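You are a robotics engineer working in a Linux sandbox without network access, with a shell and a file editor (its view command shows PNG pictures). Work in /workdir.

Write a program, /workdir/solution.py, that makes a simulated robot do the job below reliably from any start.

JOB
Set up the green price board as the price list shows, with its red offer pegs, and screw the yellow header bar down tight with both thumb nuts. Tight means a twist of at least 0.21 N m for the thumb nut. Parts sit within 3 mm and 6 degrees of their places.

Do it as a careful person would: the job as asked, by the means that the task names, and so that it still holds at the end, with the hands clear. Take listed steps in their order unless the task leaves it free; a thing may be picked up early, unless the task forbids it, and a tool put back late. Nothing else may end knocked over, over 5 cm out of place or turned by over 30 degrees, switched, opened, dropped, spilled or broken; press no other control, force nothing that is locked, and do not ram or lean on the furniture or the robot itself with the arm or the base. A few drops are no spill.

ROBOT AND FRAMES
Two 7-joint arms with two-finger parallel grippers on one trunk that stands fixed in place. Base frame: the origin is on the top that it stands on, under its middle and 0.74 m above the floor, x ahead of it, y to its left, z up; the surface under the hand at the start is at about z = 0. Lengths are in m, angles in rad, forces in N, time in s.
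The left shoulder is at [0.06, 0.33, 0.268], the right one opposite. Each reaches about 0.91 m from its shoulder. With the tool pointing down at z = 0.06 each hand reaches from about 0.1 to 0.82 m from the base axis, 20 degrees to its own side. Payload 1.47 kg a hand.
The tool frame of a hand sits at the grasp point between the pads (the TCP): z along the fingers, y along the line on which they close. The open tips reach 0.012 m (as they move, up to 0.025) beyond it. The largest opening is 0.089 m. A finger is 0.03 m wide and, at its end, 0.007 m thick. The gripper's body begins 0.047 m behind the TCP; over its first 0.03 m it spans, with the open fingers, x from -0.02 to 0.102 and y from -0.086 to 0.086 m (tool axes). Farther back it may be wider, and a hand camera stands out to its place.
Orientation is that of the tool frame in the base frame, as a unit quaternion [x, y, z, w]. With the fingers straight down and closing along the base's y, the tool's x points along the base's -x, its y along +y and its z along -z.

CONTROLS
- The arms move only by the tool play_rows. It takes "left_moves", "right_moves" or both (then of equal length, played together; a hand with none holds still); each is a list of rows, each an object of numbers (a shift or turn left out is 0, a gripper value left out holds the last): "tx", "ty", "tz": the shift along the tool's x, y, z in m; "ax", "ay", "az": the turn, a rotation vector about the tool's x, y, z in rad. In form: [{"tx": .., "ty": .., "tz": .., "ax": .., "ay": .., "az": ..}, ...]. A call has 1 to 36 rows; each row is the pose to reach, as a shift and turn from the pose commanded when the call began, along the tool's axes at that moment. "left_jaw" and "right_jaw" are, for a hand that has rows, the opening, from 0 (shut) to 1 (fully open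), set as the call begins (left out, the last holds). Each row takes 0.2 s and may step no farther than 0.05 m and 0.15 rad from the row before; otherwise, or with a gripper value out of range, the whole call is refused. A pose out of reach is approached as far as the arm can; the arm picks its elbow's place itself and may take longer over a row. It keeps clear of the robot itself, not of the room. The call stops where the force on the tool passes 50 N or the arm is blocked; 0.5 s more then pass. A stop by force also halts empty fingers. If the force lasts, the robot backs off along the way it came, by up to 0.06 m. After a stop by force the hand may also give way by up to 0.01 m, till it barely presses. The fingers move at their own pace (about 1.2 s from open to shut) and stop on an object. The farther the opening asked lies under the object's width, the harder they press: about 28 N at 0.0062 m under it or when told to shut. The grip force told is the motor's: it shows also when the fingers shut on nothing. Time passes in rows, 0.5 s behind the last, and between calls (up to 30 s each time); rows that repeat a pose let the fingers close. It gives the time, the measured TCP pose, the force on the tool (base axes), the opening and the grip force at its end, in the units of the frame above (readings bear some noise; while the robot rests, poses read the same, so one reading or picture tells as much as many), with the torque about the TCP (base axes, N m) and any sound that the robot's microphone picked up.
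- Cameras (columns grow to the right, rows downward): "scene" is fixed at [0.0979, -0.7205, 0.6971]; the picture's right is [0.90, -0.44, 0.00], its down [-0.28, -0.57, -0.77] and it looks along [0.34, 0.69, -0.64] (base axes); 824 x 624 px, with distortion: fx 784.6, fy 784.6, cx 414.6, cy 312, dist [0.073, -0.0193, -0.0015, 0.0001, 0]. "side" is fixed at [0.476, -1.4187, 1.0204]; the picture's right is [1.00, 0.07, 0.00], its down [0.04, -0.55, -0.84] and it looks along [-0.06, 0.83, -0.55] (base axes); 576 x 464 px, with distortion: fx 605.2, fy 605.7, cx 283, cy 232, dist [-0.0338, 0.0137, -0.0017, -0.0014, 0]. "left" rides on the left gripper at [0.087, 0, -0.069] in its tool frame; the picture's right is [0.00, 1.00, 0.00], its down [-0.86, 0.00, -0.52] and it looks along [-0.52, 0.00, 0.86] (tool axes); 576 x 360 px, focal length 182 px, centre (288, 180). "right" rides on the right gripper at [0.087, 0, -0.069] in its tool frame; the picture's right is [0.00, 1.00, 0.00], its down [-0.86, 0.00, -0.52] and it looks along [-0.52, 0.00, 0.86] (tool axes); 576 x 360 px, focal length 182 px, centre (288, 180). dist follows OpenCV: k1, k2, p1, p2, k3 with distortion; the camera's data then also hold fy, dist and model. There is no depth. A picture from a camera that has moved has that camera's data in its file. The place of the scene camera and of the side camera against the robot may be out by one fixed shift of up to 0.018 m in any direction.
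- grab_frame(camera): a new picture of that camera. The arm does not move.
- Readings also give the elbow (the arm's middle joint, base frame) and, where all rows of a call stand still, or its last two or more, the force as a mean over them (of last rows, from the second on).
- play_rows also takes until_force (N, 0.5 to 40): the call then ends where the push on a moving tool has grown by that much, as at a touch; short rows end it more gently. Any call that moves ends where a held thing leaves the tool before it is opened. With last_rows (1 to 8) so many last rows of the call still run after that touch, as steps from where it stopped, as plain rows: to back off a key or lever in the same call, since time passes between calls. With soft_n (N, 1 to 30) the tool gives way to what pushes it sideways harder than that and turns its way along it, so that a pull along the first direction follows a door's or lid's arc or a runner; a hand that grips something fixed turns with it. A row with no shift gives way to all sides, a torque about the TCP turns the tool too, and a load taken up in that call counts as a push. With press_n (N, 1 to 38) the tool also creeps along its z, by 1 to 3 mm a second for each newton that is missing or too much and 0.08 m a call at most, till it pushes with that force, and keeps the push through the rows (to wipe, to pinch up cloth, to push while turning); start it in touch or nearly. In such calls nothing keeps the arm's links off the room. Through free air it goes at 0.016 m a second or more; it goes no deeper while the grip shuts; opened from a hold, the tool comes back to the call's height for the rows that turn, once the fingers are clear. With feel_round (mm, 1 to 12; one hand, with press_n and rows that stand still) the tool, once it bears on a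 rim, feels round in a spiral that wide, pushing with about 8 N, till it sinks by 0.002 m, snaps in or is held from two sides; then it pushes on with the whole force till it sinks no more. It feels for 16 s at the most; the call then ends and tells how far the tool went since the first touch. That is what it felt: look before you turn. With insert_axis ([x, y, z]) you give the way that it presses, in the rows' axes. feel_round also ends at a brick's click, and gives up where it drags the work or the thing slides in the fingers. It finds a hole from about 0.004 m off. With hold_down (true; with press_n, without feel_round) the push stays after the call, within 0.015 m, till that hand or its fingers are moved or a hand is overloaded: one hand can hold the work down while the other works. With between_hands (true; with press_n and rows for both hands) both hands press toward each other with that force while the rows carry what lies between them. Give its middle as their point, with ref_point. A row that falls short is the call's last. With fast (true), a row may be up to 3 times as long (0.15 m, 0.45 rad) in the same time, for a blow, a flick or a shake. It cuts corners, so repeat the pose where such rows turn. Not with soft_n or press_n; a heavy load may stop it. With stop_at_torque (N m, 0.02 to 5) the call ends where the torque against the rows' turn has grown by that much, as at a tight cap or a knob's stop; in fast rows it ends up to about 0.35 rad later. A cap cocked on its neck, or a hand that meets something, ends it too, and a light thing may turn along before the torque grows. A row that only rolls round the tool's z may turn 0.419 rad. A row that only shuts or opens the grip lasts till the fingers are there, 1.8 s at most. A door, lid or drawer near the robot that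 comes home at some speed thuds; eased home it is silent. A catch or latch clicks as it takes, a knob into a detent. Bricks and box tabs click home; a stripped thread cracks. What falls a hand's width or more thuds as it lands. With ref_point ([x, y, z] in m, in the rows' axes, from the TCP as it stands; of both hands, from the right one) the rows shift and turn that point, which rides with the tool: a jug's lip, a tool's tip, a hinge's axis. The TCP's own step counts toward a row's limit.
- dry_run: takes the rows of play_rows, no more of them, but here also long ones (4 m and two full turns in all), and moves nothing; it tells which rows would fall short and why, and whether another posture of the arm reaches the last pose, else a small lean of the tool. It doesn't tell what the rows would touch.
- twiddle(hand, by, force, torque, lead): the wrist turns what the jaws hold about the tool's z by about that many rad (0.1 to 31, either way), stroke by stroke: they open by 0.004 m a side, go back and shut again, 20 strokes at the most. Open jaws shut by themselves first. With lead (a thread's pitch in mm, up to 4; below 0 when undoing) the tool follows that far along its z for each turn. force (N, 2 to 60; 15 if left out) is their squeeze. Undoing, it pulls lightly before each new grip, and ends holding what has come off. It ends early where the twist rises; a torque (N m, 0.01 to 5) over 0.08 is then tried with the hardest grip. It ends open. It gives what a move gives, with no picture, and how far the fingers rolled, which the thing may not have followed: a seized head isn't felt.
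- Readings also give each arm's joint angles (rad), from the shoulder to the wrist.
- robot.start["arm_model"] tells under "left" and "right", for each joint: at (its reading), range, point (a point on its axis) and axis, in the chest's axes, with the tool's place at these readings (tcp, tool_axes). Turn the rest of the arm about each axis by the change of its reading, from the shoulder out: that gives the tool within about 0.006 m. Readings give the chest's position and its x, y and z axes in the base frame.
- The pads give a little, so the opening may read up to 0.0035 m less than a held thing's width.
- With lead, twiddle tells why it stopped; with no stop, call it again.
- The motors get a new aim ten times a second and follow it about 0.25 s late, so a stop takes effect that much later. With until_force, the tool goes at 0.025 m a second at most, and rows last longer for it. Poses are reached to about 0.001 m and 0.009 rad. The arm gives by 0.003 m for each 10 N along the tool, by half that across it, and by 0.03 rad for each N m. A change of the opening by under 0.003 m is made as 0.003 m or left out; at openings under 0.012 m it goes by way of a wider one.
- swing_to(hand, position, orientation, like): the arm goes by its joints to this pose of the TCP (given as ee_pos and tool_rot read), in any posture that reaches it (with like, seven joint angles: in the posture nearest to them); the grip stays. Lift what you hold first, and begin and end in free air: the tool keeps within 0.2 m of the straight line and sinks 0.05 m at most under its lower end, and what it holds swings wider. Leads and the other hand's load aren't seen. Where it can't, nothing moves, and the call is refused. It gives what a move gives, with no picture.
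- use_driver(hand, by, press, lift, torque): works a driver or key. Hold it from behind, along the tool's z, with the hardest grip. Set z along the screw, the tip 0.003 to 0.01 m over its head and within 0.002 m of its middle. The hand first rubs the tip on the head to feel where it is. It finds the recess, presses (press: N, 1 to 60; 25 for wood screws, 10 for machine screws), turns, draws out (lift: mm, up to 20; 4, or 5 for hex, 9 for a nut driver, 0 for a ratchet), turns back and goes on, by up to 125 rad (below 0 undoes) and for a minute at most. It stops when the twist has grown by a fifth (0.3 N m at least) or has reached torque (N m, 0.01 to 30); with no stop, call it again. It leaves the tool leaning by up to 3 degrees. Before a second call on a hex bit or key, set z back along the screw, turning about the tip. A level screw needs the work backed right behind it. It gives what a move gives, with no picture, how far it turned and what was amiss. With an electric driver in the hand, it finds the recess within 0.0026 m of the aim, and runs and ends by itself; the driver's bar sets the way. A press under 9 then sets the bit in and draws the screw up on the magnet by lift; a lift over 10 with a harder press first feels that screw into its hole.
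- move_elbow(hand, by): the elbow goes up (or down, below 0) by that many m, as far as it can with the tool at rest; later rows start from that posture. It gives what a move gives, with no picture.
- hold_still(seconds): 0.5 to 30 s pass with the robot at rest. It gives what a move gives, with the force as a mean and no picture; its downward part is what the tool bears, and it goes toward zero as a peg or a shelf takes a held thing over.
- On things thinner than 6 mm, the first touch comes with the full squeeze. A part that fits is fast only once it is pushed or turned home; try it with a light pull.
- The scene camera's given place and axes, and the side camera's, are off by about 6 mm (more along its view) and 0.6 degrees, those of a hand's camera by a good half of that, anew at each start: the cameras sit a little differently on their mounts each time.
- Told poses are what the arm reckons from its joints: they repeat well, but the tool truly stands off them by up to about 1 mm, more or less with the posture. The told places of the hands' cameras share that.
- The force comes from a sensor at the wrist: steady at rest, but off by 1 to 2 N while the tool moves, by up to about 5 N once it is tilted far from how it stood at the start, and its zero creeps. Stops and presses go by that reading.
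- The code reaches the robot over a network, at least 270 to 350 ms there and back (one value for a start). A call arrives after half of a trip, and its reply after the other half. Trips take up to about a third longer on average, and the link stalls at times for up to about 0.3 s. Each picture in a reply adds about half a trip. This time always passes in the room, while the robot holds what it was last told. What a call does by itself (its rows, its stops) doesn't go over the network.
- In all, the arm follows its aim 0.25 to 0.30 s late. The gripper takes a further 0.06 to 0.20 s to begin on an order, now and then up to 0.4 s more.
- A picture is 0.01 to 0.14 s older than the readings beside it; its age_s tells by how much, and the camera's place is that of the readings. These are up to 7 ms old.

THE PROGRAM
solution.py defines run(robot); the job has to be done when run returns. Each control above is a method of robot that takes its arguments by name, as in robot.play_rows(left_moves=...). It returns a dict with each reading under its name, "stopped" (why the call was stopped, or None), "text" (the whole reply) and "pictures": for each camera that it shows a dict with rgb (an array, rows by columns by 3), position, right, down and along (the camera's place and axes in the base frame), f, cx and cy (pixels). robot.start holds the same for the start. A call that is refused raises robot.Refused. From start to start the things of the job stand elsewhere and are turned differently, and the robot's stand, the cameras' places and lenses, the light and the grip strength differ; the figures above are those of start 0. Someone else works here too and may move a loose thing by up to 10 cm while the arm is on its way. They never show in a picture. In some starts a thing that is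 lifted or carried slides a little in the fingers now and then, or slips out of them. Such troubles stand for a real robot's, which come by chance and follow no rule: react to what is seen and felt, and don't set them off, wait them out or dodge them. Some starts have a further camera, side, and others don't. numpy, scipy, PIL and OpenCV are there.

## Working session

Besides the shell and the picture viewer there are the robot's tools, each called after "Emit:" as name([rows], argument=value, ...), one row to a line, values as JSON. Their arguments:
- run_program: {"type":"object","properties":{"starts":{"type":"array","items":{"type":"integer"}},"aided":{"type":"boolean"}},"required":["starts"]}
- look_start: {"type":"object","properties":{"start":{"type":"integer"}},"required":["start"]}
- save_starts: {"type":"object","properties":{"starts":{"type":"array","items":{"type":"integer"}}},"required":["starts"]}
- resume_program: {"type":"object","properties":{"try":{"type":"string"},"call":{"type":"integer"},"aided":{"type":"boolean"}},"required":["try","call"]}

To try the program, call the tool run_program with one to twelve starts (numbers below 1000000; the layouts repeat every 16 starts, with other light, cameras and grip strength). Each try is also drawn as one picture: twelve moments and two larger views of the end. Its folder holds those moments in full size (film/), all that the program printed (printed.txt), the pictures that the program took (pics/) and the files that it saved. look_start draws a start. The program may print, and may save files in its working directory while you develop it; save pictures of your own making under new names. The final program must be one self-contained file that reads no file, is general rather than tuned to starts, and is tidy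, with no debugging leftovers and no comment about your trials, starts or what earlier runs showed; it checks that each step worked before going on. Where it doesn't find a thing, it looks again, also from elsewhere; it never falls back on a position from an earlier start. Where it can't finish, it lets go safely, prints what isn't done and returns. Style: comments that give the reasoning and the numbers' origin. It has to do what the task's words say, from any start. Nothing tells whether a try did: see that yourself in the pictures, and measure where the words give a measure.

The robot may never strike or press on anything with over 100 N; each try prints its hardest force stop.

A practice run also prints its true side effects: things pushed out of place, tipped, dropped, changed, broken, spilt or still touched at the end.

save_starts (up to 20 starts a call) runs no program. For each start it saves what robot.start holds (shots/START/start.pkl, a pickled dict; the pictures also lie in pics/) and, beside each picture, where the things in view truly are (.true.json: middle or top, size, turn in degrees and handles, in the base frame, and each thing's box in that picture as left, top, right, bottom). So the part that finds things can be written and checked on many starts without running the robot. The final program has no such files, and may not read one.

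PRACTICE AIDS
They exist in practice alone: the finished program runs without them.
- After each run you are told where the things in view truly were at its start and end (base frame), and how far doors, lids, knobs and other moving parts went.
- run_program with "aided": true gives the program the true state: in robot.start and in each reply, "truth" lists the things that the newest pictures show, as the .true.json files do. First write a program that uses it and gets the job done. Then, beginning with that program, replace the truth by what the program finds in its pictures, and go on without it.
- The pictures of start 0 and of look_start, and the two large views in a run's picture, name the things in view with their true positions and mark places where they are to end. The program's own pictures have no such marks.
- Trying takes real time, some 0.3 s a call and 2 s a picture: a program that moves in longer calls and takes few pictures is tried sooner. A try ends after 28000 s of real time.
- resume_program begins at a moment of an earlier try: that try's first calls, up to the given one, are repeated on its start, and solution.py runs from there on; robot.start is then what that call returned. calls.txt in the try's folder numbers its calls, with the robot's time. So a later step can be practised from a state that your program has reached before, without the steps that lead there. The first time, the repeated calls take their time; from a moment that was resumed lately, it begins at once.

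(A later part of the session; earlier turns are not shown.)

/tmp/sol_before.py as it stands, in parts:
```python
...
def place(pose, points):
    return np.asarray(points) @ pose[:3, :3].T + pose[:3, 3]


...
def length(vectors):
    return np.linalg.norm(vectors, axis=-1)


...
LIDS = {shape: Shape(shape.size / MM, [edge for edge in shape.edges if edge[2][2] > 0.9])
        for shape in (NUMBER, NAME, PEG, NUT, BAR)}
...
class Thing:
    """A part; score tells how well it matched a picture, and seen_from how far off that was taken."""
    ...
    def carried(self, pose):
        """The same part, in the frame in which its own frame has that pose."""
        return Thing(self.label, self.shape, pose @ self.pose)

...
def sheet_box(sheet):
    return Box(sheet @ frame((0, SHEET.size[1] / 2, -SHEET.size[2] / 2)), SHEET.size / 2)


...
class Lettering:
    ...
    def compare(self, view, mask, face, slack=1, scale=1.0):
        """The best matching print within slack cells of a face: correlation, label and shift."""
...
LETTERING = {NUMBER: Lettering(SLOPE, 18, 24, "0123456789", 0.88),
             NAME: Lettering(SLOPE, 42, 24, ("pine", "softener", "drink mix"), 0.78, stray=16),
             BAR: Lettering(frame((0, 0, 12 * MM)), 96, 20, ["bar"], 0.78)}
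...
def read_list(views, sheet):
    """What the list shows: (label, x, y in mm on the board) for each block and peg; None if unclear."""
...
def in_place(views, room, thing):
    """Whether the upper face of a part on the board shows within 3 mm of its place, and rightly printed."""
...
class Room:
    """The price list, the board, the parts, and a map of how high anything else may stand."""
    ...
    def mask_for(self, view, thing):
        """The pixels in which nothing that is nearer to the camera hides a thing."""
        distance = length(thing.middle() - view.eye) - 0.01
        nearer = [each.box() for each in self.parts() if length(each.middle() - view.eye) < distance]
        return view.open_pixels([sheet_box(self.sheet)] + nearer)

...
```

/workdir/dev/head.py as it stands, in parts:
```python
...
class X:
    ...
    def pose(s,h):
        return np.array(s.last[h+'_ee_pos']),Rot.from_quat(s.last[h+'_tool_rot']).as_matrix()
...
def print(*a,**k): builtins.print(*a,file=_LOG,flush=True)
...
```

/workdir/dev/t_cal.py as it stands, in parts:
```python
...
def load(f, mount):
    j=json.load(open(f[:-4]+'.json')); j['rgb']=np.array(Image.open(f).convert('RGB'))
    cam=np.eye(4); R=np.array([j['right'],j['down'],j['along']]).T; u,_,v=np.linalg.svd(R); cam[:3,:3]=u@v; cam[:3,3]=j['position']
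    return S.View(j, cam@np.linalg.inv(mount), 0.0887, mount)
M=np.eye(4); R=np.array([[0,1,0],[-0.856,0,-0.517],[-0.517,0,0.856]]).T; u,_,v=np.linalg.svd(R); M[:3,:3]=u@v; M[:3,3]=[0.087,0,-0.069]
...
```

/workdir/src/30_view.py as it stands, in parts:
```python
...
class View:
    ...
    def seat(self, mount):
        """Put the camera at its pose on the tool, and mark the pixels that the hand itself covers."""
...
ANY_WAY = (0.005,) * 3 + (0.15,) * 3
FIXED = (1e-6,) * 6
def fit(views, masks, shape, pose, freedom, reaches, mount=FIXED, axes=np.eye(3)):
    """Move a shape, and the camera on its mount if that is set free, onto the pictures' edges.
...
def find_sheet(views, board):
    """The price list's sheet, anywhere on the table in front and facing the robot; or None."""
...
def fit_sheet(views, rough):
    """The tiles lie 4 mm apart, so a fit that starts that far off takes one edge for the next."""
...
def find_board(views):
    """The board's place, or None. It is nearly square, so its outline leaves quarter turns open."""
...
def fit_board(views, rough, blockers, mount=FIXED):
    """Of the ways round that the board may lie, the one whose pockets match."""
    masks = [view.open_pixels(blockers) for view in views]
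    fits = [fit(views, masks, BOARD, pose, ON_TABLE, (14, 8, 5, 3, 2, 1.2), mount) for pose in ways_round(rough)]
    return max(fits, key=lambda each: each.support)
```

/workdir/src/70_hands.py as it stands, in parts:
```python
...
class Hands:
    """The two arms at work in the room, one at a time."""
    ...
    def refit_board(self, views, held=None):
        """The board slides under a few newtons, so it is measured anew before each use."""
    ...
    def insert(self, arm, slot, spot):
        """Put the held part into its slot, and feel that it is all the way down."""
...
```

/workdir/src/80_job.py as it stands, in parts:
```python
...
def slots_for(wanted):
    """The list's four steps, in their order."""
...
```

View /workdir/runs/043_start104/film.png

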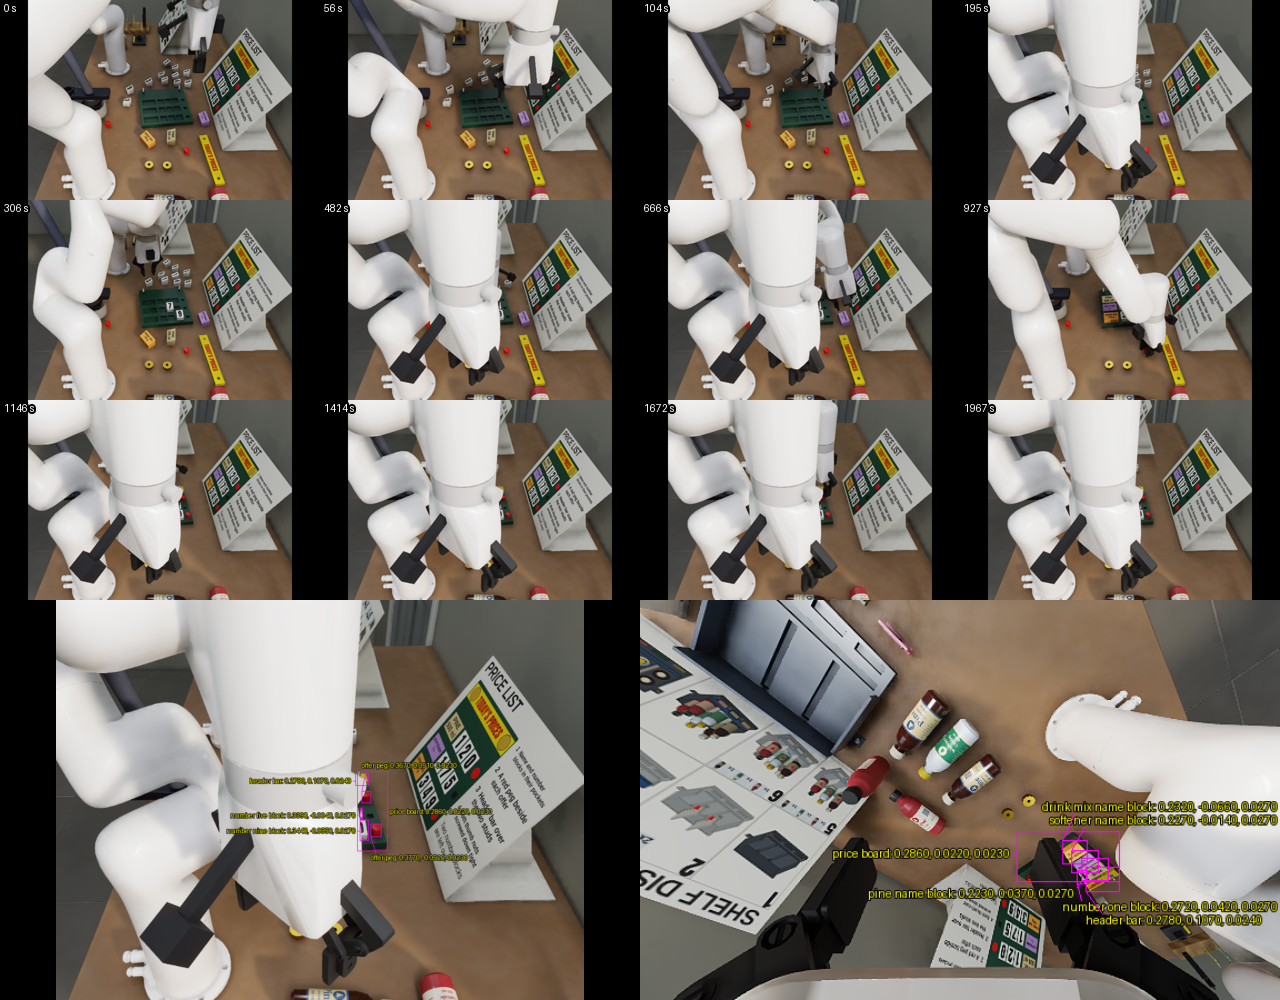

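```bash
cd /workdir; cp solution.py dev/solution_043.py; sed -n 150,176p runs/043_start105/calls.txt | awk '{printf "%s %s %s| ", $1,$2,$4}'; echo; cat > solution.py <<'EOF'
def run(robot):
    print(robot.start["text"])
    r = robot.play_rows(right_moves=[{"tz": -0.02}, {"tz": -0.04}, {"tz": -0.04}])
    print(r["text"])
    r = robot.play_rows(right_moves=[{"tz": -0.02}, {"tz": -0.04}, {"tz": -0.04}])
    print(r["text"])
EOF
python - <<'EOF'
import glob, cv2, numpy as np
fs=sorted(glob.glob(f'/workdir/runs/043_start104/pics/*.png'),key=lambda f:int(f.split('/')[-1].split('_')[0]))
print(len(fs),[f.split('/')[-1][:-4] for f in fs])
EOF
grep -n grab runs/043_start104/calls.txt | awk -F: '{print $2}' | awk '{printf "%s@%d ", $1,$2}'; sed -n 940,962p dev/solution_043.py
```

```text
150 304.6 dry_run| 151 309.2 play_rows| 152 313.2 play_rows| 153 313.6 grab_frame| 154 316.5 dry_run| 155 317.8 play_rows| 156 320.7 play_rows| 157 322.3 play_rows| 158 324.2 play_rows| 159 324.5 dry_run| 160 326.9 play_rows| 161 329.1 play_rows| 162 330.6 move_elbow| 163 331.9 play_rows| 164 332.2 grab_frame| 165 337.0 play_rows| 166 338.8 play_rows| 167 340.7 play_rows| 168 342.6 play_rows| 169 344.0 dry_run| 170 345.5 play_rows| 171 346.9 play_rows| 172 348.2 play_rows| 173 348.6 dry_run| 174 350.1 play_rows| 175 352.2 play_rows| 176 353.4 play_rows| 
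154 ['000_scene', '000_left', '000_right', '000_side', '018_left', '022_left', '027_left', '037_right', '040_right', '045_right', '049_right', '053_right', '059_right', '063_right', '066_right', '079_left', '085_left', '091_left', '096_left', '100_left', '105_left', '115_left', '143_right', '153_right', '171_right', '181_right', '191_right', '200_right', '209_right', '221_right', '229_right', '238_right', '254_left', '262_left', '271_left', '283_left', '290_left', '300_left', '307_left', '317_left', '324_left', '329_left', '335_left', '341_left', '349_left', '358_left', '379_right', '384_right', '389_right', '392_right', '395_right', '401_right', '406_right', '428_right', '433_right', '439_right', '444_right', '453_right', '462_right', '465_right', '468_right', '471_right', '474_right', '479_right', '489_right', '498_right', '512_right', '521_right', '539_left', '548_left', '556_left', '559_left', '565_left', '569_left', '572_left', '577_left', '588_left', '596_left', '599_left', '602_left', '606_left', '609_left', '619_right', '624_right', '630_right', '633_right', '636_right', '640_right', '643_right', '646_right', '649_right', '652_right', '655_right', '660_right', '663_right', '666_right', '669_right', '672_right', '675_right', '685_left', '690_left', '695_left', '699_left', '702_left', '713_left', '718_left', '723_left', '728_left', '731_left', '740_left', '745_left', '750_left', '754_left', '757_left', '767_left', '772_left', '777_left', '781_left', '784_left', '793_left', '799_left', '804_left', '808_left', '811_left', '820_left', '825_left', '830_left', '834_left', '837_left', '847_left', '852_left', '857_left', '861_left', '864_left', '873_left', '878_left', '884_left', '888_left', '891_left', '900_left', '905_left', '910_left', '914_left', '917_left', '927_left',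 '932_left', '937_left', '941_left', '944_left', '953_left', '958_left', '963_left', '967_left', '970_left']
14@30 17@34 21@42 29@56 32@60 36@68 39@85 42@89 47@95 50@98 53@102 63@126 68@132 73@138 77@149 80@152 84@187 93@204 117@246 126@263 142@302 151@317 160@335 168@349 176@371 187@396 194@413 202@428 217@461 225@477 233@494 244@513 251@529 260@544 267@558 276@578 283@592 287@602 293@615 298@636 306@649 314@666 334@708 339@716 344@722 347@732 350@736 355@743 360@766 381@820 386@828 391@835 396@858 405@875 413@893 416@897 419@900 422@904 425@907 430@920 439@938 448@966 461@992 470@1007 487@1046 496@1060 504@1077 507@1081 512@1087 516@1097 519@1101 524@1109 535@1136 542@1150 545@1153 548@1157 552@1168 555@1171 565@1195 570@1200 575@1206 578@1210 581@1214 585@1222 588@1225 591@1228 594@1232 597@1235 600@1239 604@1273 607@1277 610@1280 613@1284 616@1287 619@1291 628@1343 633@1349 638@1355 642@1365 645@1369 656@1401 661@1407 666@1413 670@1423 673@1427 682@1459 687@1465 692@1471 696@1482 699@1485 708@1518 713@1524 718@1530 722@1540 725@1543 734@1575 739@1581 744@1587 748@1598 751@1601 760@1634 765@1640 770@1646 774@1656 777@1660 786@1690 791@1696 796@1702 800@1713 803@1717 812@1749 817@1755 822@1761 826@1772 829@1775 838@1806 843@1812 848@1818 852@1829 855@1832 864@1862 869@1868 874@1874 878@1885 881@1888 890@1916 895@1922 900@1928 904@1938 907@1942     """A pose rid of small errors if it stands on the table; a round part's with its y axis level."""
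    if Thing(None, shape, pose).stands():
        return flat(*place(pose, shape.middle)[:2], 0, yaw_of(pose) * (shape in LETTERING))
    if shape in LETTERING:
        return pose
    axis = pose[:3, 2]
    level = unit(np.cross(UP, axis + (1e-6, 0, 0)))
    return from_axes(pose[:3, 3], [np.cross(level, axis), level, axis])


def in_place(views, room, thing):
    """Whether the upper face of a part on the board shows within 3 mm of its place, and rightly printed."""
    lid, masks = LIDS[thing.shape], [room.mask_for(view, thing) for view in views]
    freedom = ANY_WAY if thing.shape in LETTERING else ANY_WAY[:3] + FIXED[3:]
    found = fit(views, masks, lid, thing.pose, freedom, (4, 3, 2, 1.2))
    miss = length(place(found.pose, lid.points) - place(thing.pose, lid.points)).max()
    score, label = 1, thing.label
    if thing.shape in LETTERING:
        lettering = LETTERING[thing.shape]
        score, label, _ = max((lettering.compare(view, mask, found.pose @ lettering.face, 2)
                               for view, mask in zip(views, masks)), key=lambda match: match[0])
    return found.support > 0.55 and miss < 3 * MM and score > 0.6 and (label == thing.label or score < 0.88)
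```

Emit:
resume_program(try="043_start105", call=170)

```text
start 105: the program ran to its end; ended at 348 s after 2 calls; force stops 0; side effects: none; picture: runs/044_start105/film.png
truly, at the start (base frame, m): price board middle [0.286, 0.13, 0.023], turned -79.0 degrees; pine name block middle [0.323, -0.064, 0.016], turned -80.0 degrees; number one block middle [0.482, 0.22, 0.016], turned -95.0 degrees; number two block middle [0.194, 0.417, 0.016], turned -104.0 degrees; number zero block middle [0.48, 0.292, 0.016], turned -85.0 degrees; offer peg middle [0.377, -0.167, 0.012], turned -85.0 degrees; softener name block middle [0.379, -0.062, 0.016], turned -84.0 degrees; number one block middle [0.321, 0.278, 0.016], turned -85.0 degrees; number seven block middle [0.255, 0.289, 0.016], turned -124.0 degrees; number five block middle [0.489, 0.386, 0.016], turned -54.0 degrees; drink mix name block middle [0.218, -0.047, 0.016], turned -89.0 degrees; number three block middle [0.349, 0.426, 0.016], turned -88.0 degrees; number four block middle [0.411, 0.304, 0.016], turned -83.0 degrees; number nine block middle [0.17, 0.284, 0.016], turned -111.0 degrees; offer peg middle [0.453, 0.125, 0.012], turned -65.0 degrees; header bar middle [0.501, 0.068, 0.006], turned 91.0 degrees
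truly, at the end (base frame, m): price board middle [0.286, 0.13, 0.023], turned -79.0 degrees; pine name block middle [0.323, -0.064, 0.016], turned -80.0 degrees; number one block middle [0.482, 0.22, 0.016], turned -95.0 degrees; number two block middle [0.194, 0.417, 0.016], turned -104.0 degrees; number zero block middle [0.48, 0.292, 0.016], turned -85.0 degrees; offer peg middle [0.377, -0.167, 0.012], turned -85.0 degrees; softener name block middle [0.379, -0.062, 0.016], turned -84.0 degrees; number one block middle [0.254, 0.136, 0.027], turned -79.0 degrees; number seven block middle [0.255, 0.289, 0.016], turned -124.0 degrees; number five block middle [0.489, 0.386, 0.016], turned -54.0 degrees; drink mix name block middle [0.194, 0.176, 0.027], turned -79.0 degrees; number three block middle [0.203, 0.126, 0.027], turned -78.0 degrees; number four block middle [0.209, 0.096, 0.027], turned -79.0 degrees; number nine block middle [0.17, 0.284, 0.016], turned -111.0 degrees; offer peg middle [0.453, 0.125, 0.012], turned -65.0 degrees; header bar middle [0.501, 0.068, 0.006], turned 91.0 degrees
.347, -0.012, 1.604, 1.585]
left_elbow: [-0.0681, 0.208, 0.5079]
right_ee_pos: [0.1942, 0.1764, 0.1387]
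right_tool_rot: [0.639, 0.769, 0.0, -0.001]
right_force: [0.0, 0.2, 0.0]
right_ft_torque: [-0.03, 0.0, 0.02]
right_opening: 0.0379
right_finger_force: 0.0
right_joint angles: [1.201, 0.278, 0.119, 1.96, -0.04, 0.906, -0.414]
right_elbow: [0.1013, -0.2061, 0.5361]
right hand out of reach, approached as far as the arm can: row 2 (row 2: the arm would meet the other arm; short by 0.032 m and 0.0 rad)
right joints allow a turn about the tool's z of: [3.665, 0.0]
chest position: [0.0, 0.0, 0.268]
chest axes: [[1.0, 0.0, 0.0], [0.0, 1.0, 0.0], [0.0, 0.0, 1.0]]
clock: 346.5
left_ee_pos: [0.2298, 0.4992, 0.3509]
left_tool_rot: [0.384, 0.923, 0.003, -0.002]
left_force: [-0.4, 0.1, 0.3]
left_ft_torque: [-0.01, -0.07, 0.01]
left_opening: 0.0379
left_finger_force: 0.1
left_joint angles: [-0.761, -0.813, -0.01, 2.347, -0.012, 1.604, 1.585]
left_elbow: [-0.0681, 0.208, 0.5079]
right_ee_pos: [0.1942, 0.1763, 0.1382]
right_tool_rot: [0.639, 0.769, -0.001, -0.001]
right_force: [0.0, 0.3, -0.2]
right_ft_torque: [-0.03, 0.0, 0.02]
right_opening: 0.0379
right_finger_force: 0.1
right_joint angles: [1.201, 0.279, 0.119, 1.958, -0.04, 0.908, -0.414]
right_elbow: [0.101, -0.2061, 0.5351]
right hand out of reach, approached as far as the arm can: row 1 (row 1: the arm would meet the other arm; short by 0.02 m and 0.0 rad)
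right joints allow a turn about the tool's z of: [3.665, 0.0]
chest position: [0.0, 0.0, 0.268]
chest axes: [[1.0, 0.0, 0.0], [0.0, 1.0, 0.0], [0.0, 0.0, 1.0]]
clock: 347.6
left_ee_pos: [0.2298, 0.4992, 0.3509]
left_tool_rot: [0.384, 0.924, 0.002, -0.001]
left_force: [-0.3, 0.0, 0.4]
left_ft_torque: [0.0, -0.05, 0.01]
left_opening: 0.0379
left_finger_force: 0.0
left_joint angles: [-0.761, -0.813, -0.01, 2.347, -0.012, 1.604, 1.585]
left_elbow: [-0.0681, 0.208, 0.5079]
right_ee_pos: [0.1942, 0.1763, 0.1383]
right_tool_rot: [0.639, 0.769, -0.001, -0.001]
right_force: [-0.1, 0.2, -0.2]
right_ft_torque: [-0.03, 0.0, 0.02]
right_opening: 0.0379
right_finger_force: 0.1
right_joint angles: [1.201, 0.279, 0.119, 1.958, -0.04, 0.908, -0.414]
right_elbow: [0.101, -0.2061, 0.5351]
right hand out of reach, approached as far as the arm can: row 1 (row 1: the arm would meet the other arm; short by 0.02 m and 0.0 rad)
right joints allow a turn about the tool's z of: [3.665, 0.0]
chest position: [0.0, 0.0, 0.268]
chest axes: [[1.0, 0.0, 0.0], [0.0, 1.0, 0.0], [0.0, 0.0, 1.0]]
```

```bash
cd /workdir; cp dev/solution_043.py solution.py; python - <<'EOF'
import glob, cv2, numpy as np
ims=[]
for n in '596_left 599_left 602_left 606_left 609_left 619_right 624_right 630_right 633_right 636_right 640_right 643_right'.split():
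    im=cv2.imread(f'/workdir/runs/043_start104/pics/{n}.png'); cv2.putText(im,n,(5,20),0,0.6,(0,255,255),2); ims.append(im)
cv2.imwrite('/workdir/view/s104.png',np.vstack([np.hstack(ims[i*3:i*3+3]) for i in range(4)]))
EOF
sed -n 1200,1288p solution.py; grep -n "^class Lettering" -A62 solution.py; grep -n "^LIDS" -B3 -A6 solution.py
```

```text
    def __init__(self, arms):
        self.arms, self.sheet, self.board = arms, None, None
        # The robot's own check keeps a hand 83 mm off the axis of an arm's foot.
        self.rods = TRUNK + [((*arm.base, 0), (*arm.base, top), radius)
                             for arm in arms for top, radius in ((0.27, 0.052), (0.06, 0.084))]
        self.loose = []    # parts that lie about, in the base frame
        self.mounted = []  # parts that are in place, in the board's frame
        self.lost = []     # parts that are no longer where they were, at their last known poses
        self.bumps = []    # boxes round places where something unseen was felt
        self.tight = False  # the work lies so near to an arm's column that the usual margins must go
        self.voxels = grid(np.arange(-0.1, 0.95, self.CELL), np.arange(-0.85, 0.85, self.CELL),
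                           np.arange(0.045, 0.3, 0.025))
        self.free = np.zeros(self.voxels.shape[:3], bool)
        self.heights = np.zeros(self.voxels.shape[:2])
        self.bare = np.zeros(self.voxels.shape[:2], bool)

    def other(self, arm):
        return self.arms[arm is self.arms[0]]

    def parts(self):
        """All known parts and the studs, in the base frame."""
        studs = [Thing("stud", STUD, flat(x * MM, y * MM, BOARD_TOP)) for x, y in STUDS]
        return self.loose + [each.carried(self.board) for each in studs + self.mounted]

    def board_box(self):
        return Thing("board", BOARD, self.board).box()

    def blockers(self):
        """What may hide the table and the parts that stand on it."""
        return [sheet_box(self.sheet)] + [each.box() for each in self.parts() if not each.stands()]

    def mask_for(self, view, thing):
        """The pixels in which nothing that is nearer to the camera hides a thing."""
        distance = length(thing.middle() - view.eye) - 0.01
        nearer = [each.box() for each in self.parts() if length(each.middle() - view.eye) < distance]
        return view.open_pixels([sheet_box(self.sheet)] + nearer)

    def lookup(self, chart, points):
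        cells = np.round((points[..., :2] - self.voxels[0, 0, 0, :2]) / self.CELL).astype(int)
        cells = np.clip(cells, 0, np.array(chart.shape) - 1)
        return chart[cells[..., 0], cells[..., 1]]

    def height_at(self, points):
        return self.lookup(self.heights, points)

    def table_tint(self, view):
        """The table's colour, as it is round the board and where it was seen bare."""
        rings = place(self.board, np.vstack([circle(0, 0, 0, radius, 60) for radius in (0.16, 0.2, 0.25)]))
        points = np.vstack([rings, self.voxels[self.bare, 0][::7] * (1, 1, 0)])
        points = points[view.sample(view.open_pixels([sheet_box(self.sheet), self.board_box()]), points, 0) > 0]
        return np.median(view.sample(view.tint, points), 0) if len(points) > 30 else np.full(2, 99.0)

    def carve(self, view):
        """Air is free wherever a picture shows bare table, or the board, behind it."""
        mask = view.open_pixels([sheet_box(self.sheet)])
        # The table's tint varies by about 0.1 under shadows and glare; white and grey lie 0.2 off.
        tints = cv2.GaussianBlur(view.tint, (0, 0), 0.9) - self.table_tint(view)
        bare = np.uint8((np.abs(tints) < (0.12, 0.16)).all(2))
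        floor = self.voxels[:, :, 0] * (1, 1, 0)
        self.bare |= (view.sample(bare * mask, floor, 0) > 0) & (length(floor - view.eye) < 0.45)
        view.paint(bare, hull_of(self.board_box()))
        bare = cv2.erode(bare * mask, np.ones((4, 4), np.uint8))
        self.free |= (view.sample(bare, self.voxels, 0) > 0) & (self.voxels[..., 2] < view.eye[2] - 0.02)
        # Things stand on the table, so each column is taken up to its lowest free level.
        lowest = self.free.argmax(2)
        heights = np.where(self.free.any(2), self.voxels[0, 0, lowest, 2] * (lowest > 0), 0.29)
        self.heights = ndimage.maximum_filter(heights, 3)

    def confirm(self, views, thing):
        """Fit a loose part where it is thought to be; False only if the pictures show it gone."""
        masks = [self.mask_for(view, thing) for view in views]
        freedom = freedom_of(thing.shape) if abs(thing.pose[2, 2]) > 0.99 else ON_TABLE
        found = fit(views, masks, thing.shape, thing.pose, freedom, (3, 2, 1.2))
        distance = min(length(thing.middle() - view.eye) for view in views)
        if found.count > 30 and found.support > 0.65 and distance < thing.seen_from:
            thing.pose, thing.seen_from = found.pose, distance
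        # On bare table, grain and shadows match up to half of the edges. A fallen part's pose is less sure.
        return found.count < 30 or found.support > (0.6 if thing.stands() else 0.45)

    def note(self, view):
        """Bring the loose parts up to date with a picture."""
        self.carve(view)
        mask = view.open_pixels(self.blockers())
        seen = [thing for thing in self.loose if length(thing.middle() - view.eye) < 0.45
                and view.sample(mask, thing.middle(), 0) and thing.stands()]
        found = find_parts(view, seen, self.blockers(), self.board_box())
        for old in list(self.loose):
            distance = length(old.middle() - view.eye)
            same = [new for new in found if new.overlaps(old)] or [
626:class Lettering:
627-    """The prints that one shape can bear, on the face whose pose in the shape's frame is given."""
628-
629-    def __init__(self, face, columns, rows, labels, least, stray=5):
630-        self.face, self.window, self.labels, self.least = face, (rows, columns), list(labels) * 2, least
631-        self.stray = stray  # by how many cells the darkest spot may lie off the print's middle
632-        inks = {}
633-        for names, text in PRINTS.items():
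634-            lines = [row.split("|")[1:-1] for row in text.strip().split("\n")]
635-            for name, art in zip(names, zip(*lines)):
636-                inks[name] = np.float32([[" .+#".index(mark) for mark in row] for row in art])
637-        papers = []
638-        # Each print is kept sharp and blurred; else a far 9 or 0 would look most like an 8.
639-        for blur, label in itertools.product((0.8, 1.6), labels):
640-            margins = [((size - part) // 2,) * 2 for size, part in zip(self.window, inks[label].shape)]
641-            papers.append(-cv2.GaussianBlur(np.pad(inks[label], margins), (0, 0), blur))
642-        papers = np.reshape(papers, (len(papers), -1))
643-        self.papers = unit(papers - papers.mean(1, keepdims=True))
644-
645-    def compare(self, view, mask, face, slack=1, scale=1.0):
646-        """The best matching print within slack cells of a face: correlation, label and shift."""
647-        rows, columns = (np.arange(size + 2 * slack) - (size - 1) / 2 - slack for size in self.window)
648-        cell = PRINT_CELL * scale
649-        uv = view.project(place(face, grid(-rows, columns, [0.0])[:, :, 0][..., [1, 0, 2]] * cell))
650-        patch, seen = pixels(view.smooth(cell, face[:3, 3]), uv), pixels(mask, uv, 0) > 0
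651-        if seen[slack:-slack, slack:-slack].mean() < 0.7 or unit(view.eye - face[:3, 3]) @ face[:3, 2] < 0.3:
652-            return 0.0, None, np.zeros(3)
653-        patch = (patch - np.median(patch[seen])) * seen
654-        windows = np.lib.stride_tricks.sliding_window_view(patch, self.window).reshape(-1, self.papers.shape[1])
655-        spreads = np.einsum("ij,ij->i", windows, windows) - windows.sum(1) ** 2 / windows.shape[1]
656-        scores = windows @ self.papers.T / np.sqrt(np.maximum(spreads, 1))[:, None]
657-        best, label = np.unravel_index(scores.argmax(), scores.shape)
658-        down, right = np.array(divmod(best, 2 * slack + 1)) - slack
659-        return scores.max(), self.labels[label], np.array([right, -down, 0]) * cell
660-
661-
662-# The fraction is the least correlation that counts: between those of true and of chance matches.
663-LETTERING = {NUMBER: Lettering(SLOPE, 18, 24, "0123456789", 0.88),
664-             NAME: Lettering(SLOPE, 42, 24, ("pine", "softener", "drink mix"), 0.78, stray=16),
665-             BAR: Lettering(frame((0, 0, 12 * MM)), 96, 20, ["bar"], 0.78)}
666-
667-# How yellow the names' faces are (cream, lilac, orange), as the log of green over blue. White paper has 0.
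668-FACE_TINTS = {"pine": (0.08, 0.45), "softener": (-1.0, -0.08), "drink mix": (0.35, 2.0)}
669-
670-
671-def freedom_of(shape):
672-    """How an upright part may move in a fit: a round one has no heading."""
673-    return ON_TABLE if shape in LETTERING else ON_TABLE[:5] + FIXED[5:]
674-
675-
676-def guess_block(view, mask, shape, point):
677-    """Turn a block about a spot of print until its face matches: correlation and pose."""
678-    lettering = LETTERING[shape]
679-
680-    def matches(pose, yaws, slack):
681-        for turned in (pose @ flat(0, 0, 0, yaw) for yaw in np.radians(yaws)):
682-            score, _, shift = lettering.compare(view, mask, turned @ SLOPE, slack)
683-            # The face slopes, so the match is followed along the line of sight to the face's true height.
684-            ray = place(turned @ SLOPE, shift) - view.eye
685-            yield score, flat(*(view.eye + ray * (SLOPE[2, 3] - view.eye[2]) / ray[2])[:2], 0, yaw_of(turned))
686-
687-    rough = sorted(matches(flat(*point[:2]), np.arange(0, 360, 10), lettering.stray), key=lambda match: -match[0])
688-    return max((match for _, pose in rough[:3] for match in matches(pose, (-4, 0, 4), 2)), key=lambda match: match[0])
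210-            spacing=3)
211-
212-# The upper faces alone: all that shows of a part among others on the board.
213:LIDS = {shape: Shape(shape.size / MM, [edge for edge in shape.edges if edge[2][2] > 0.9])
214-        for shape in (NUMBER, NAME, PEG, NUT, BAR)}
215-
216-SLOPE = frame((0, 0, 26 * MM), (np.arctan2(12, 30), 0, 0))  # a block's printed face
217-
218-
219-def rests(shape):
```

View /workdir/view/s104.png

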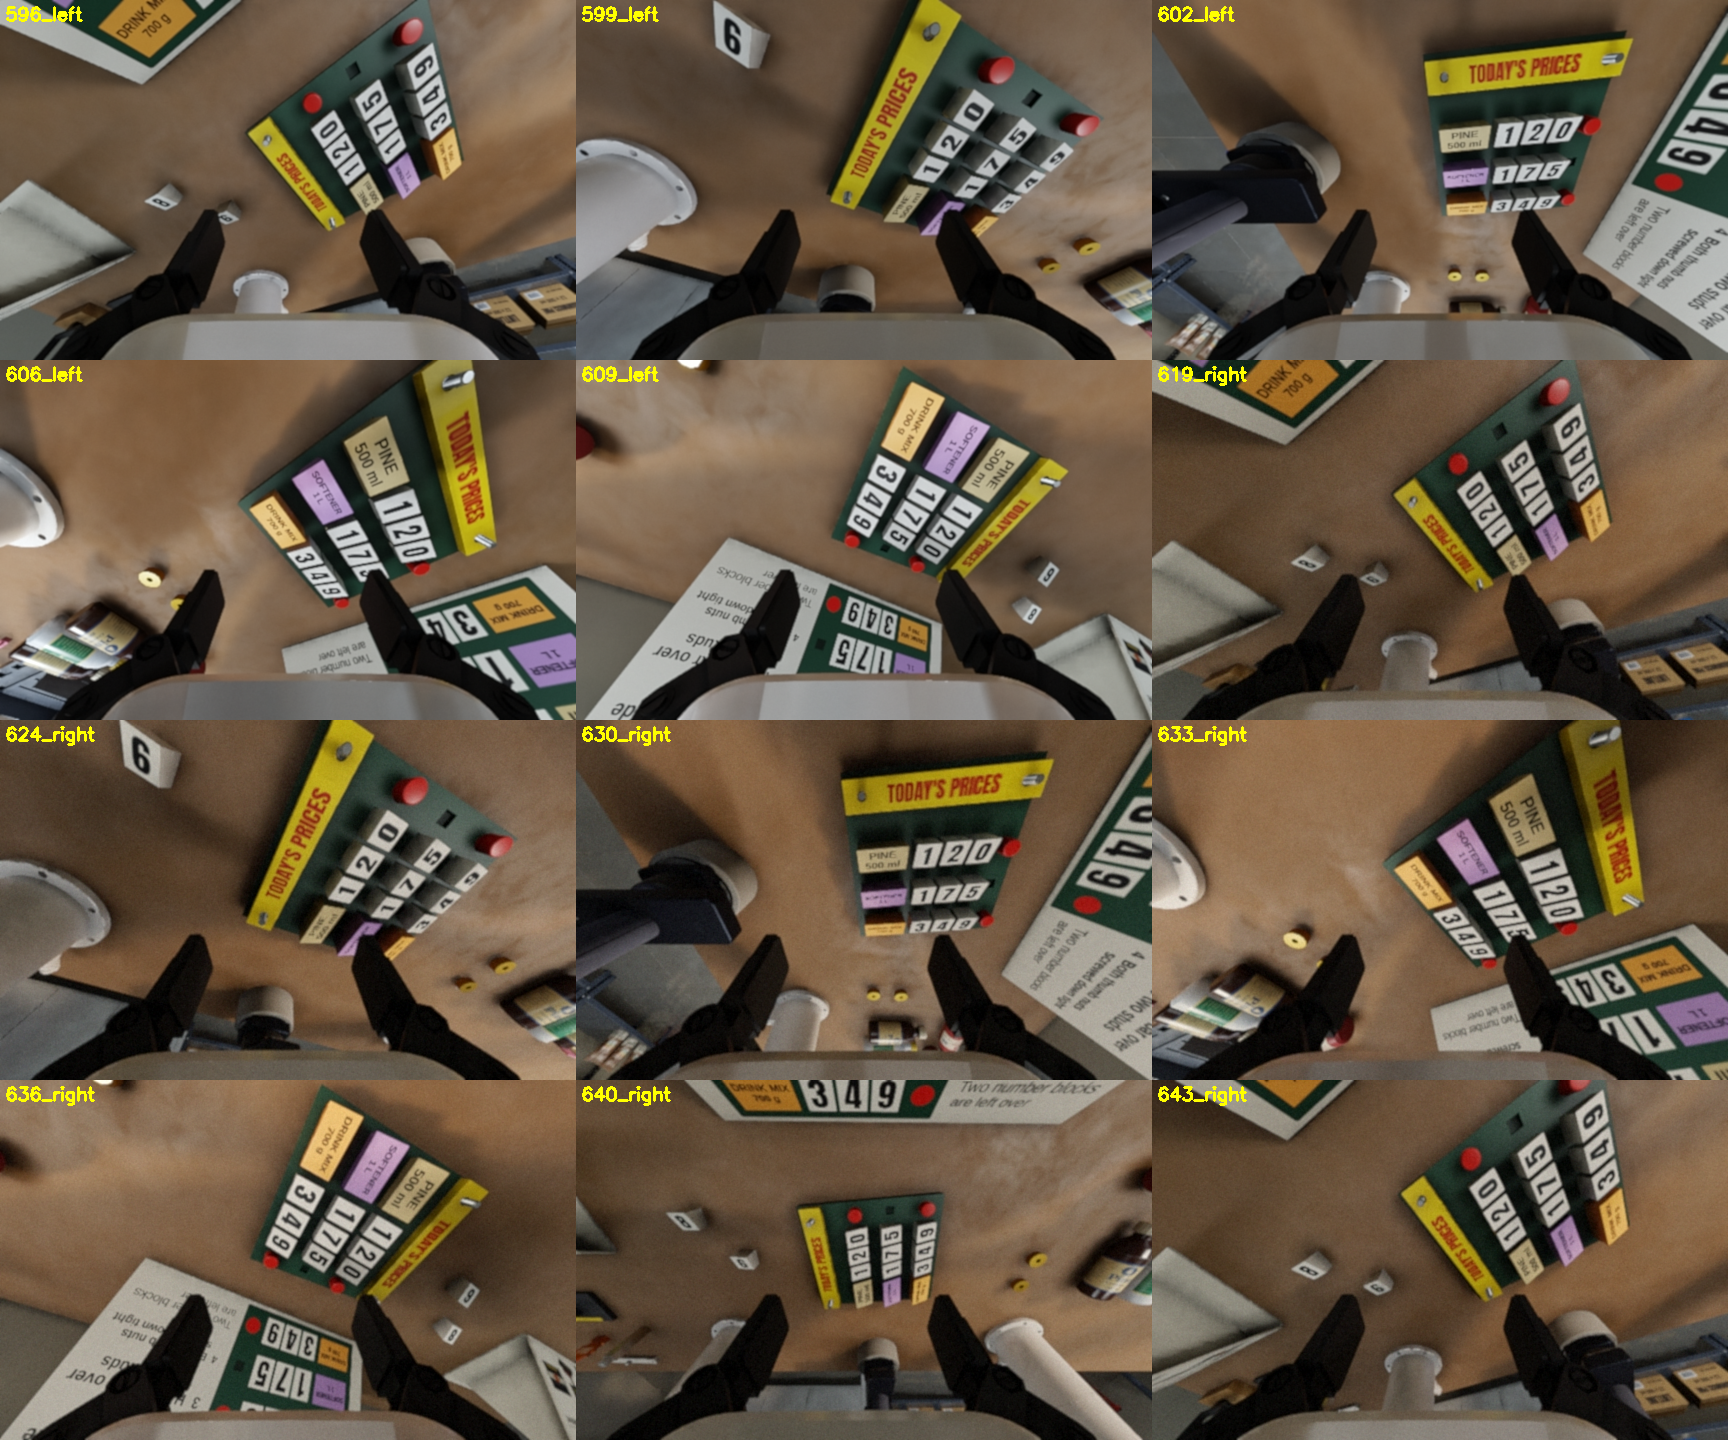

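```bash
cd /workdir; grep -n "^def read_list" -A42 solution.py | tail -22; cat > dev/t_inp.py <<'EOF'
import sys; sys.path.insert(0,'/workdir/dev')
from t_cal import *
import types
P='/workdir/runs/043_start104/pics/'
def L(names,m=M): 
    vs=[load(P+n+'.png',M) for n in names.split()]
    for v in vs: v.seat(m)
    return vs
high=L('018_left 022_left 027_left 037_right 040_right 045_right')
board=S.find_board(high); sheet=S.find_sheet(high,board)
mounts={}
for side,names in (('right','049_right 053_right 059_right 063_right 066_right'),('left','079_left 085_left 091_left 096_left 100_left')):
    f=S.fit_board(L(names),board,[S.sheet_box(sheet)],(0.004,)*6); mounts[side]=M@f.correction; board=f.pose; print(side,f.support)
wanted=S.read_list(L('049_right 053_right 059_right 063_right 066_right',mounts['right'])+high,S.fit_sheet(high,sheet)); print(wanted)
import pickle; pickle.dump((board,sheet,mounts,wanted),open('/tmp/s104.pkl','wb'))
arms=[types.SimpleNamespace(base=np.array([0.06,y])) for y in (0.33,-0.33)]
room=S.Room(arms); room.board,room.sheet=board,sheet
room.mounted=[S.Thing(s.label,s.shape,s.spot) for st in S.slots_for(wanted)[:3] for s in st]
h=types.SimpleNamespace(room=room)
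for side,names in (('left','596_left 599_left 602_left 606_left 609_left'),('right','619_right 624_right 630_right 633_right 636_right'),('left','685_left 690_left 695_left 699_left 702_left')):
    views=L(names,mounts[side]); S.Hands.refit_board(h,views); print(side,room.board[:2,3])
    for t in room.mounted:
        thing=t.carried(room.board)
        lid, masks = S.LIDS[thing.shape], [room.mask_for(view, thing) for view in views]
        freedom = S.ANY_WAY if thing.shape in S.LETTERING else S.ANY_WAY[:3] + S.FIXED[3:]
        found = S.fit(views, masks, lid, thing.pose, freedom, (4, 3, 2, 1.2))
        miss = S.length(S.place(found.pose, lid.points) - S.place(thing.pose, lid.points)).max()
        f2 = S.fit(views, masks, lid, thing.pose, freedom, (2, 1.2))
        m2 = S.length(S.place(f2.pose, lid.points) - S.place(thing.pose, lid.points)).max()
        sc=''
        if thing.shape in S.LETTERING:
            l=S.LETTERING[thing.shape]; sc=[(round(float(a),2),b) for a,b,_ in (l.compare(v,m,found.pose@l.face,2) for v,m in zip(views,masks))]
        print('  ',t.label,'%.2f %d miss %.1f | narrow %.2f %.1f'%(found.support,found.count,miss*1e3,f2.support,m2*1e3),sc,S.in_place(views,room,thing))
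EOF
time python dev/t_inp.py
```

```text
794-
795-# --------------------------------------------------------------------------------------
796-# Finding a part that has fallen, and may lie any way round and on top of others
797-# --------------------------------------------------------------------------------------
798-
799-# log(red / green) and log(green / blue), less those of the table; for vivid things, their paler spots.
800-TINTS = {"table": (0, 0), "board": (-0.6, -0.09), "number": (-0.19, -0.2), "pine": (-0.14, 0.03),
801-         "softener": (0, -0.5), "drink mix": (0.2, 0.5), "peg": (0.7, -0.08), "nut": (0.05, 1.0), "bar": (0.05, 1.0)}
802-LOOK_ALIKES = ({"nut", "bar", "drink mix"}, {"bar", "peg"})  # brass in the shade, and red print
803-SURE = 0.7  # true poses get 0.7 to 0.95 of their edges matched, and chance ones up to 0.65
804-
805-
806-def evidence(view, room, label):
807-    """1 where a picture has a part's colour, -1 where it has another, 0 where known things interfere."""
808-    def kind(name):
809-        return name if name in TINTS else "number"
810-
811-    alike = {kind(label)}.union(*(group for group in LOOK_ALIKES if label in group))
812-    tints = view.tint - room.table_tint(view)
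813-    misses = {name: length(tints - tint) for name, tint in TINTS.items()}
814-    others = np.min([miss for name, miss in misses.items() if name not in alike], 0)
815-    signs = np.clip((others - misses[kind(label)]) / 0.06, -1, 1).astype(np.float32)
right 0.8834827144686299
left 0.942985265855221
[('pine', -62, 22), ('1', -12, 22), ('2', 19, 22), ('0', 50, 22), ('peg', 83, 22), ('softener', -62, -30), ('1', -12, -30), ('7', 19, -30), ('5', 50, -30), ('drink mix', -62, -82), ('3', -12, -82), ('4', 19, -82), ('9', 50, -82), ('peg', 83, -82)]
left [0.2874414  0.02136395]
   pine 0.84 415 miss 2.1 | narrow 0.84 2.1 [(0.86, 'pine'), (0.78, 'pine'), (0.88, 'pine'), (0.87, 'pine'), (0.92, 'pine')] True
   1 0.78 272 miss 3.0 | narrow 0.76 3.0 [(0.98, '1'), (0.93, '1'), (0.98, '1'), (0.98, '1'), (0.96, '1')] False
   2 0.89 254 miss 2.7 | narrow 0.89 2.7 [(0.98, '2'), (0.94, '2'), (0.97, '2'), (0.98, '2'), (0.97, '2')] True
   0 0.85 255 miss 2.7 | narrow 0.85 2.6 [(0.98, '0'), (0.95, '0'), (0.95, '0'), (0.94, '0'), (0.96, '0')] True
   softener 0.85 392 miss 2.7 | narrow 0.85 2.7 [(0.82, 'softener'), (0.0, None), (0.47, 'softener'), (0.87, 'softener'), (0.83, 'softener')] True
   1 0.75 276 miss 2.8 | narrow 0.76 2.7 [(0.97, '1'), (0.83, '1'), (0.94, '1'), (0.97, '1'), (0.96, '1')] True
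   7 0.86 249 miss 2.5 | narrow 0.86 2.5 [(0.96, '7'), (0.86, '7'), (0.94, '7'), (0.97, '7'), (0.97, '7')] True
   5 0.82 225 miss 2.2 | narrow 0.82 2.2 [(0.95, '5'), (0.86, '5'), (0.91, '5'), (0.0, None), (0.95, '5')] True
   drink mix 0.82 376 miss 1.9 | narrow 0.80 1.9 [(0.86, 'drink mix'), (0.0, None), (0.69, 'drink mix'), (0.92, 'drink mix'), (0.94, 'drink mix')] True
   3 0.77 274 miss 1.7 | narrow 0.77 1.5 [(0.96, '3'), (0.81, '3'), (0.88, '3'), (0.95, '3'), (0.98, '3')] True
   4 0.77 238 miss 2.0 | narrow 0.76 1.9 [(0.98, '4'), (0.86, '4'), (0.0, None), (0.9, '4'), (0.96, '4')] True
   9 0.75 253 miss 1.9 | narrow 0.76 1.9 [(0.96, '9'), (0.84, '9'), (0.87, '9'), (0.87, '9'), (0.96, '9')] True
   peg 0.77 113 miss 0.7 | narrow 0.81 0.6  True
   peg 0.85 114 miss 0.6 | narrow 0.86 0.6  True
   bar 0.67 1139 miss 1.7 | narrow 0.64 1.5 [(0.92, 'bar'), (0.9, 'bar'), (0.91, 'bar'), (0.85, 'bar'), (0.8, 'bar')] True
right [0.28699505 0.02242636]
   pine 0.81 415 miss 2.4 | narrow 0.81 2.3 [(0.89, 'pine'), (0.73, 'pine'), (0.84, 'pine'), (0.85, 'pine'), (0.91, 'pine')] True
   1 0.72 276 miss 3.2 | narrow 0.70 3.0 [(0.98, '1'), (0.93, '1'), (0.95, '1'), (0.97, '1'), (0.95, '1')] False
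   2 0.81 248 miss 2.7 | narrow 0.81 2.6 [(0.97, '2'), (0.91, '2'), (0.94, '2'), (0.96, '2'), (0.97, '2')] True
   0 0.79 255 miss 2.4 | narrow 0.80 2.4 [(0.97, '0'), (0.96, '0'), (0.95, '0'), (0.9, '0'), (0.97, '0')] True
   softener 0.83 396 miss 3.0 | narrow 0.83 3.0 [(0.77, 'softener'), (0.0, None), (0.42, 'softener'), (0.81, 'softener'), (0.78, 'softener')] True
   1 0.72 276 miss 2.8 | narrow 0.71 2.8 [(0.96, '1'), (0.85, '1'), (0.89, '1'), (0.97, '1'), (0.96, '1')] True
   7 0.84 260 miss 2.5 | narrow 0.84 2.5 [(0.95, '7'), (0.84, '7'), (0.91, '7'), (0.96, '7'), (0.96, '7')] True
   5 0.81 237 miss 2.4 | narrow 0.82 2.4 [(0.96, '5'), (0.84, '5'), (0.89, '5'), (0.0, None), (0.97, '5')] True
   drink mix 0.83 381 miss 1.9 | narrow 0.82 1.9 [(0.83, 'drink mix'), (0.0, None), (0.57, 'drink mix'), (0.86, 'drink mix'), (0.9, 'drink mix')] True
   3 0.73 272 miss 1.6 | narrow 0.74 1.6 [(0.95, '3'), (0.83, '3'), (0.86, '3'), (0.94, '3'), (0.96, '3')] True
   4 0.79 234 miss 1.6 | narrow 0.79 1.6 [(0.97, '4'), (0.87, '4'), (0.8, '4'), (0.91, '4'), (0.97, '4')] True
   9 0.76 250 miss 1.8 | narrow 0.77 1.7 [(0.97, '9'), (0.86, '9'), (0.87, '9'), (0.86, '9'), (0.95, '9')] True
   peg 0.69 113 miss 1.2 | narrow 0.72 1.1  True
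   peg 0.88 112 miss 0.5 | narrow 0.86 0.4  True
   bar 0.72 1149 miss 1.5 | narrow 0.73 1.3 [(0.94, 'bar'), (0.93, 'bar'), (0.94, 'bar'), (0.74, 'bar'), (0.88, 'bar')] True
left [0.28752195 0.02147629]
   pine 0.82 415 miss 2.2 | narrow 0.82 2.2 [(0.85, 'pine'), (0.76, 'pine'), (0.87, 'pine'), (0.86, 'pine'), (0.92, 'pine')] True
   1 0.73 276 miss 2.9 | narrow 0.74 2.8 [(0.98, '1'), (0.94, '1'), (0.98, '1'), (0.98, '1'), (0.97, '1')] True
   2 0.82 253 miss 2.7 | narrow 0.81 2.6 [(0.98, '2'), (0.94, '2'), (0.96, '2'), (0.97, '2'), (0.97, '2')] True
   0 0.84 255 miss 2.8 | narrow 0.84 2.7 [(0.98, '0'), (0.95, '0'), (0.95, '0'), (0.93, '0'), (0.95, '0')] True
   softener 0.84 392 miss 2.6 | narrow 0.85 2.6 [(0.76, 'softener'), (0.0, None), (0.46, 'softener'), (0.88, 'softener'), (0.8, 'softener')] True
   1 0.75 277 miss 2.7 | narrow 0.75 2.7 [(0.96, '1'), (0.83, '1'), (0.92, '1'), (0.96, '1'), (0.96, '1')] True
   7 0.81 247 miss 2.6 | narrow 0.83 2.6 [(0.97, '7'), (0.84, '7'), (0.93, '7'), (0.96, '7'), (0.97, '7')] True
   5 0.78 218 miss 2.2 | narrow 0.79 2.2 [(0.96, '5'), (0.86, '5'), (0.91, '5'), (0.0, None), (0.94, '5')] True
   drink mix 0.81 373 miss 1.8 | narrow 0.79 1.8 [(0.85, 'drink mix'), (0.0, None), (0.66, 'drink mix'), (0.91, 'drink mix'), (0.94, 'drink mix')] True
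   3 0.78 274 miss 1.7 | narrow 0.77 1.6 [(0.94, '3'), (0.79, '3'), (0.88, '3'), (0.94, '3'), (0.98, '3')] True
   4 0.76 240 miss 1.8 | narrow 0.75 1.8 [(0.97, '4'), (0.86, '4'), (0.0, None), (0.93, '4'), (0.96, '4')] True
   9 0.74 252 miss 1.8 | narrow 0.75 1.7 [(0.95, '9'), (0.86, '9'), (0.86, '9'), (0.91, '9'), (0.97, '9')] True
   peg 0.78 113 miss 0.3 | narrow 0.77 0.3  True
   peg 0.87 111 miss 0.6 | narrow 0.87 0.5  True
   bar 0.65 1140 miss 2.1 | narrow 0.61 1.8 [(0.93, 'bar'), (0.91, 'bar'), (0.92, 'bar'), (0.85, 'bar'), (0.79, 'bar')] True
real	0m20.248s
user	0m17.814s
sys	0m2.457s
```

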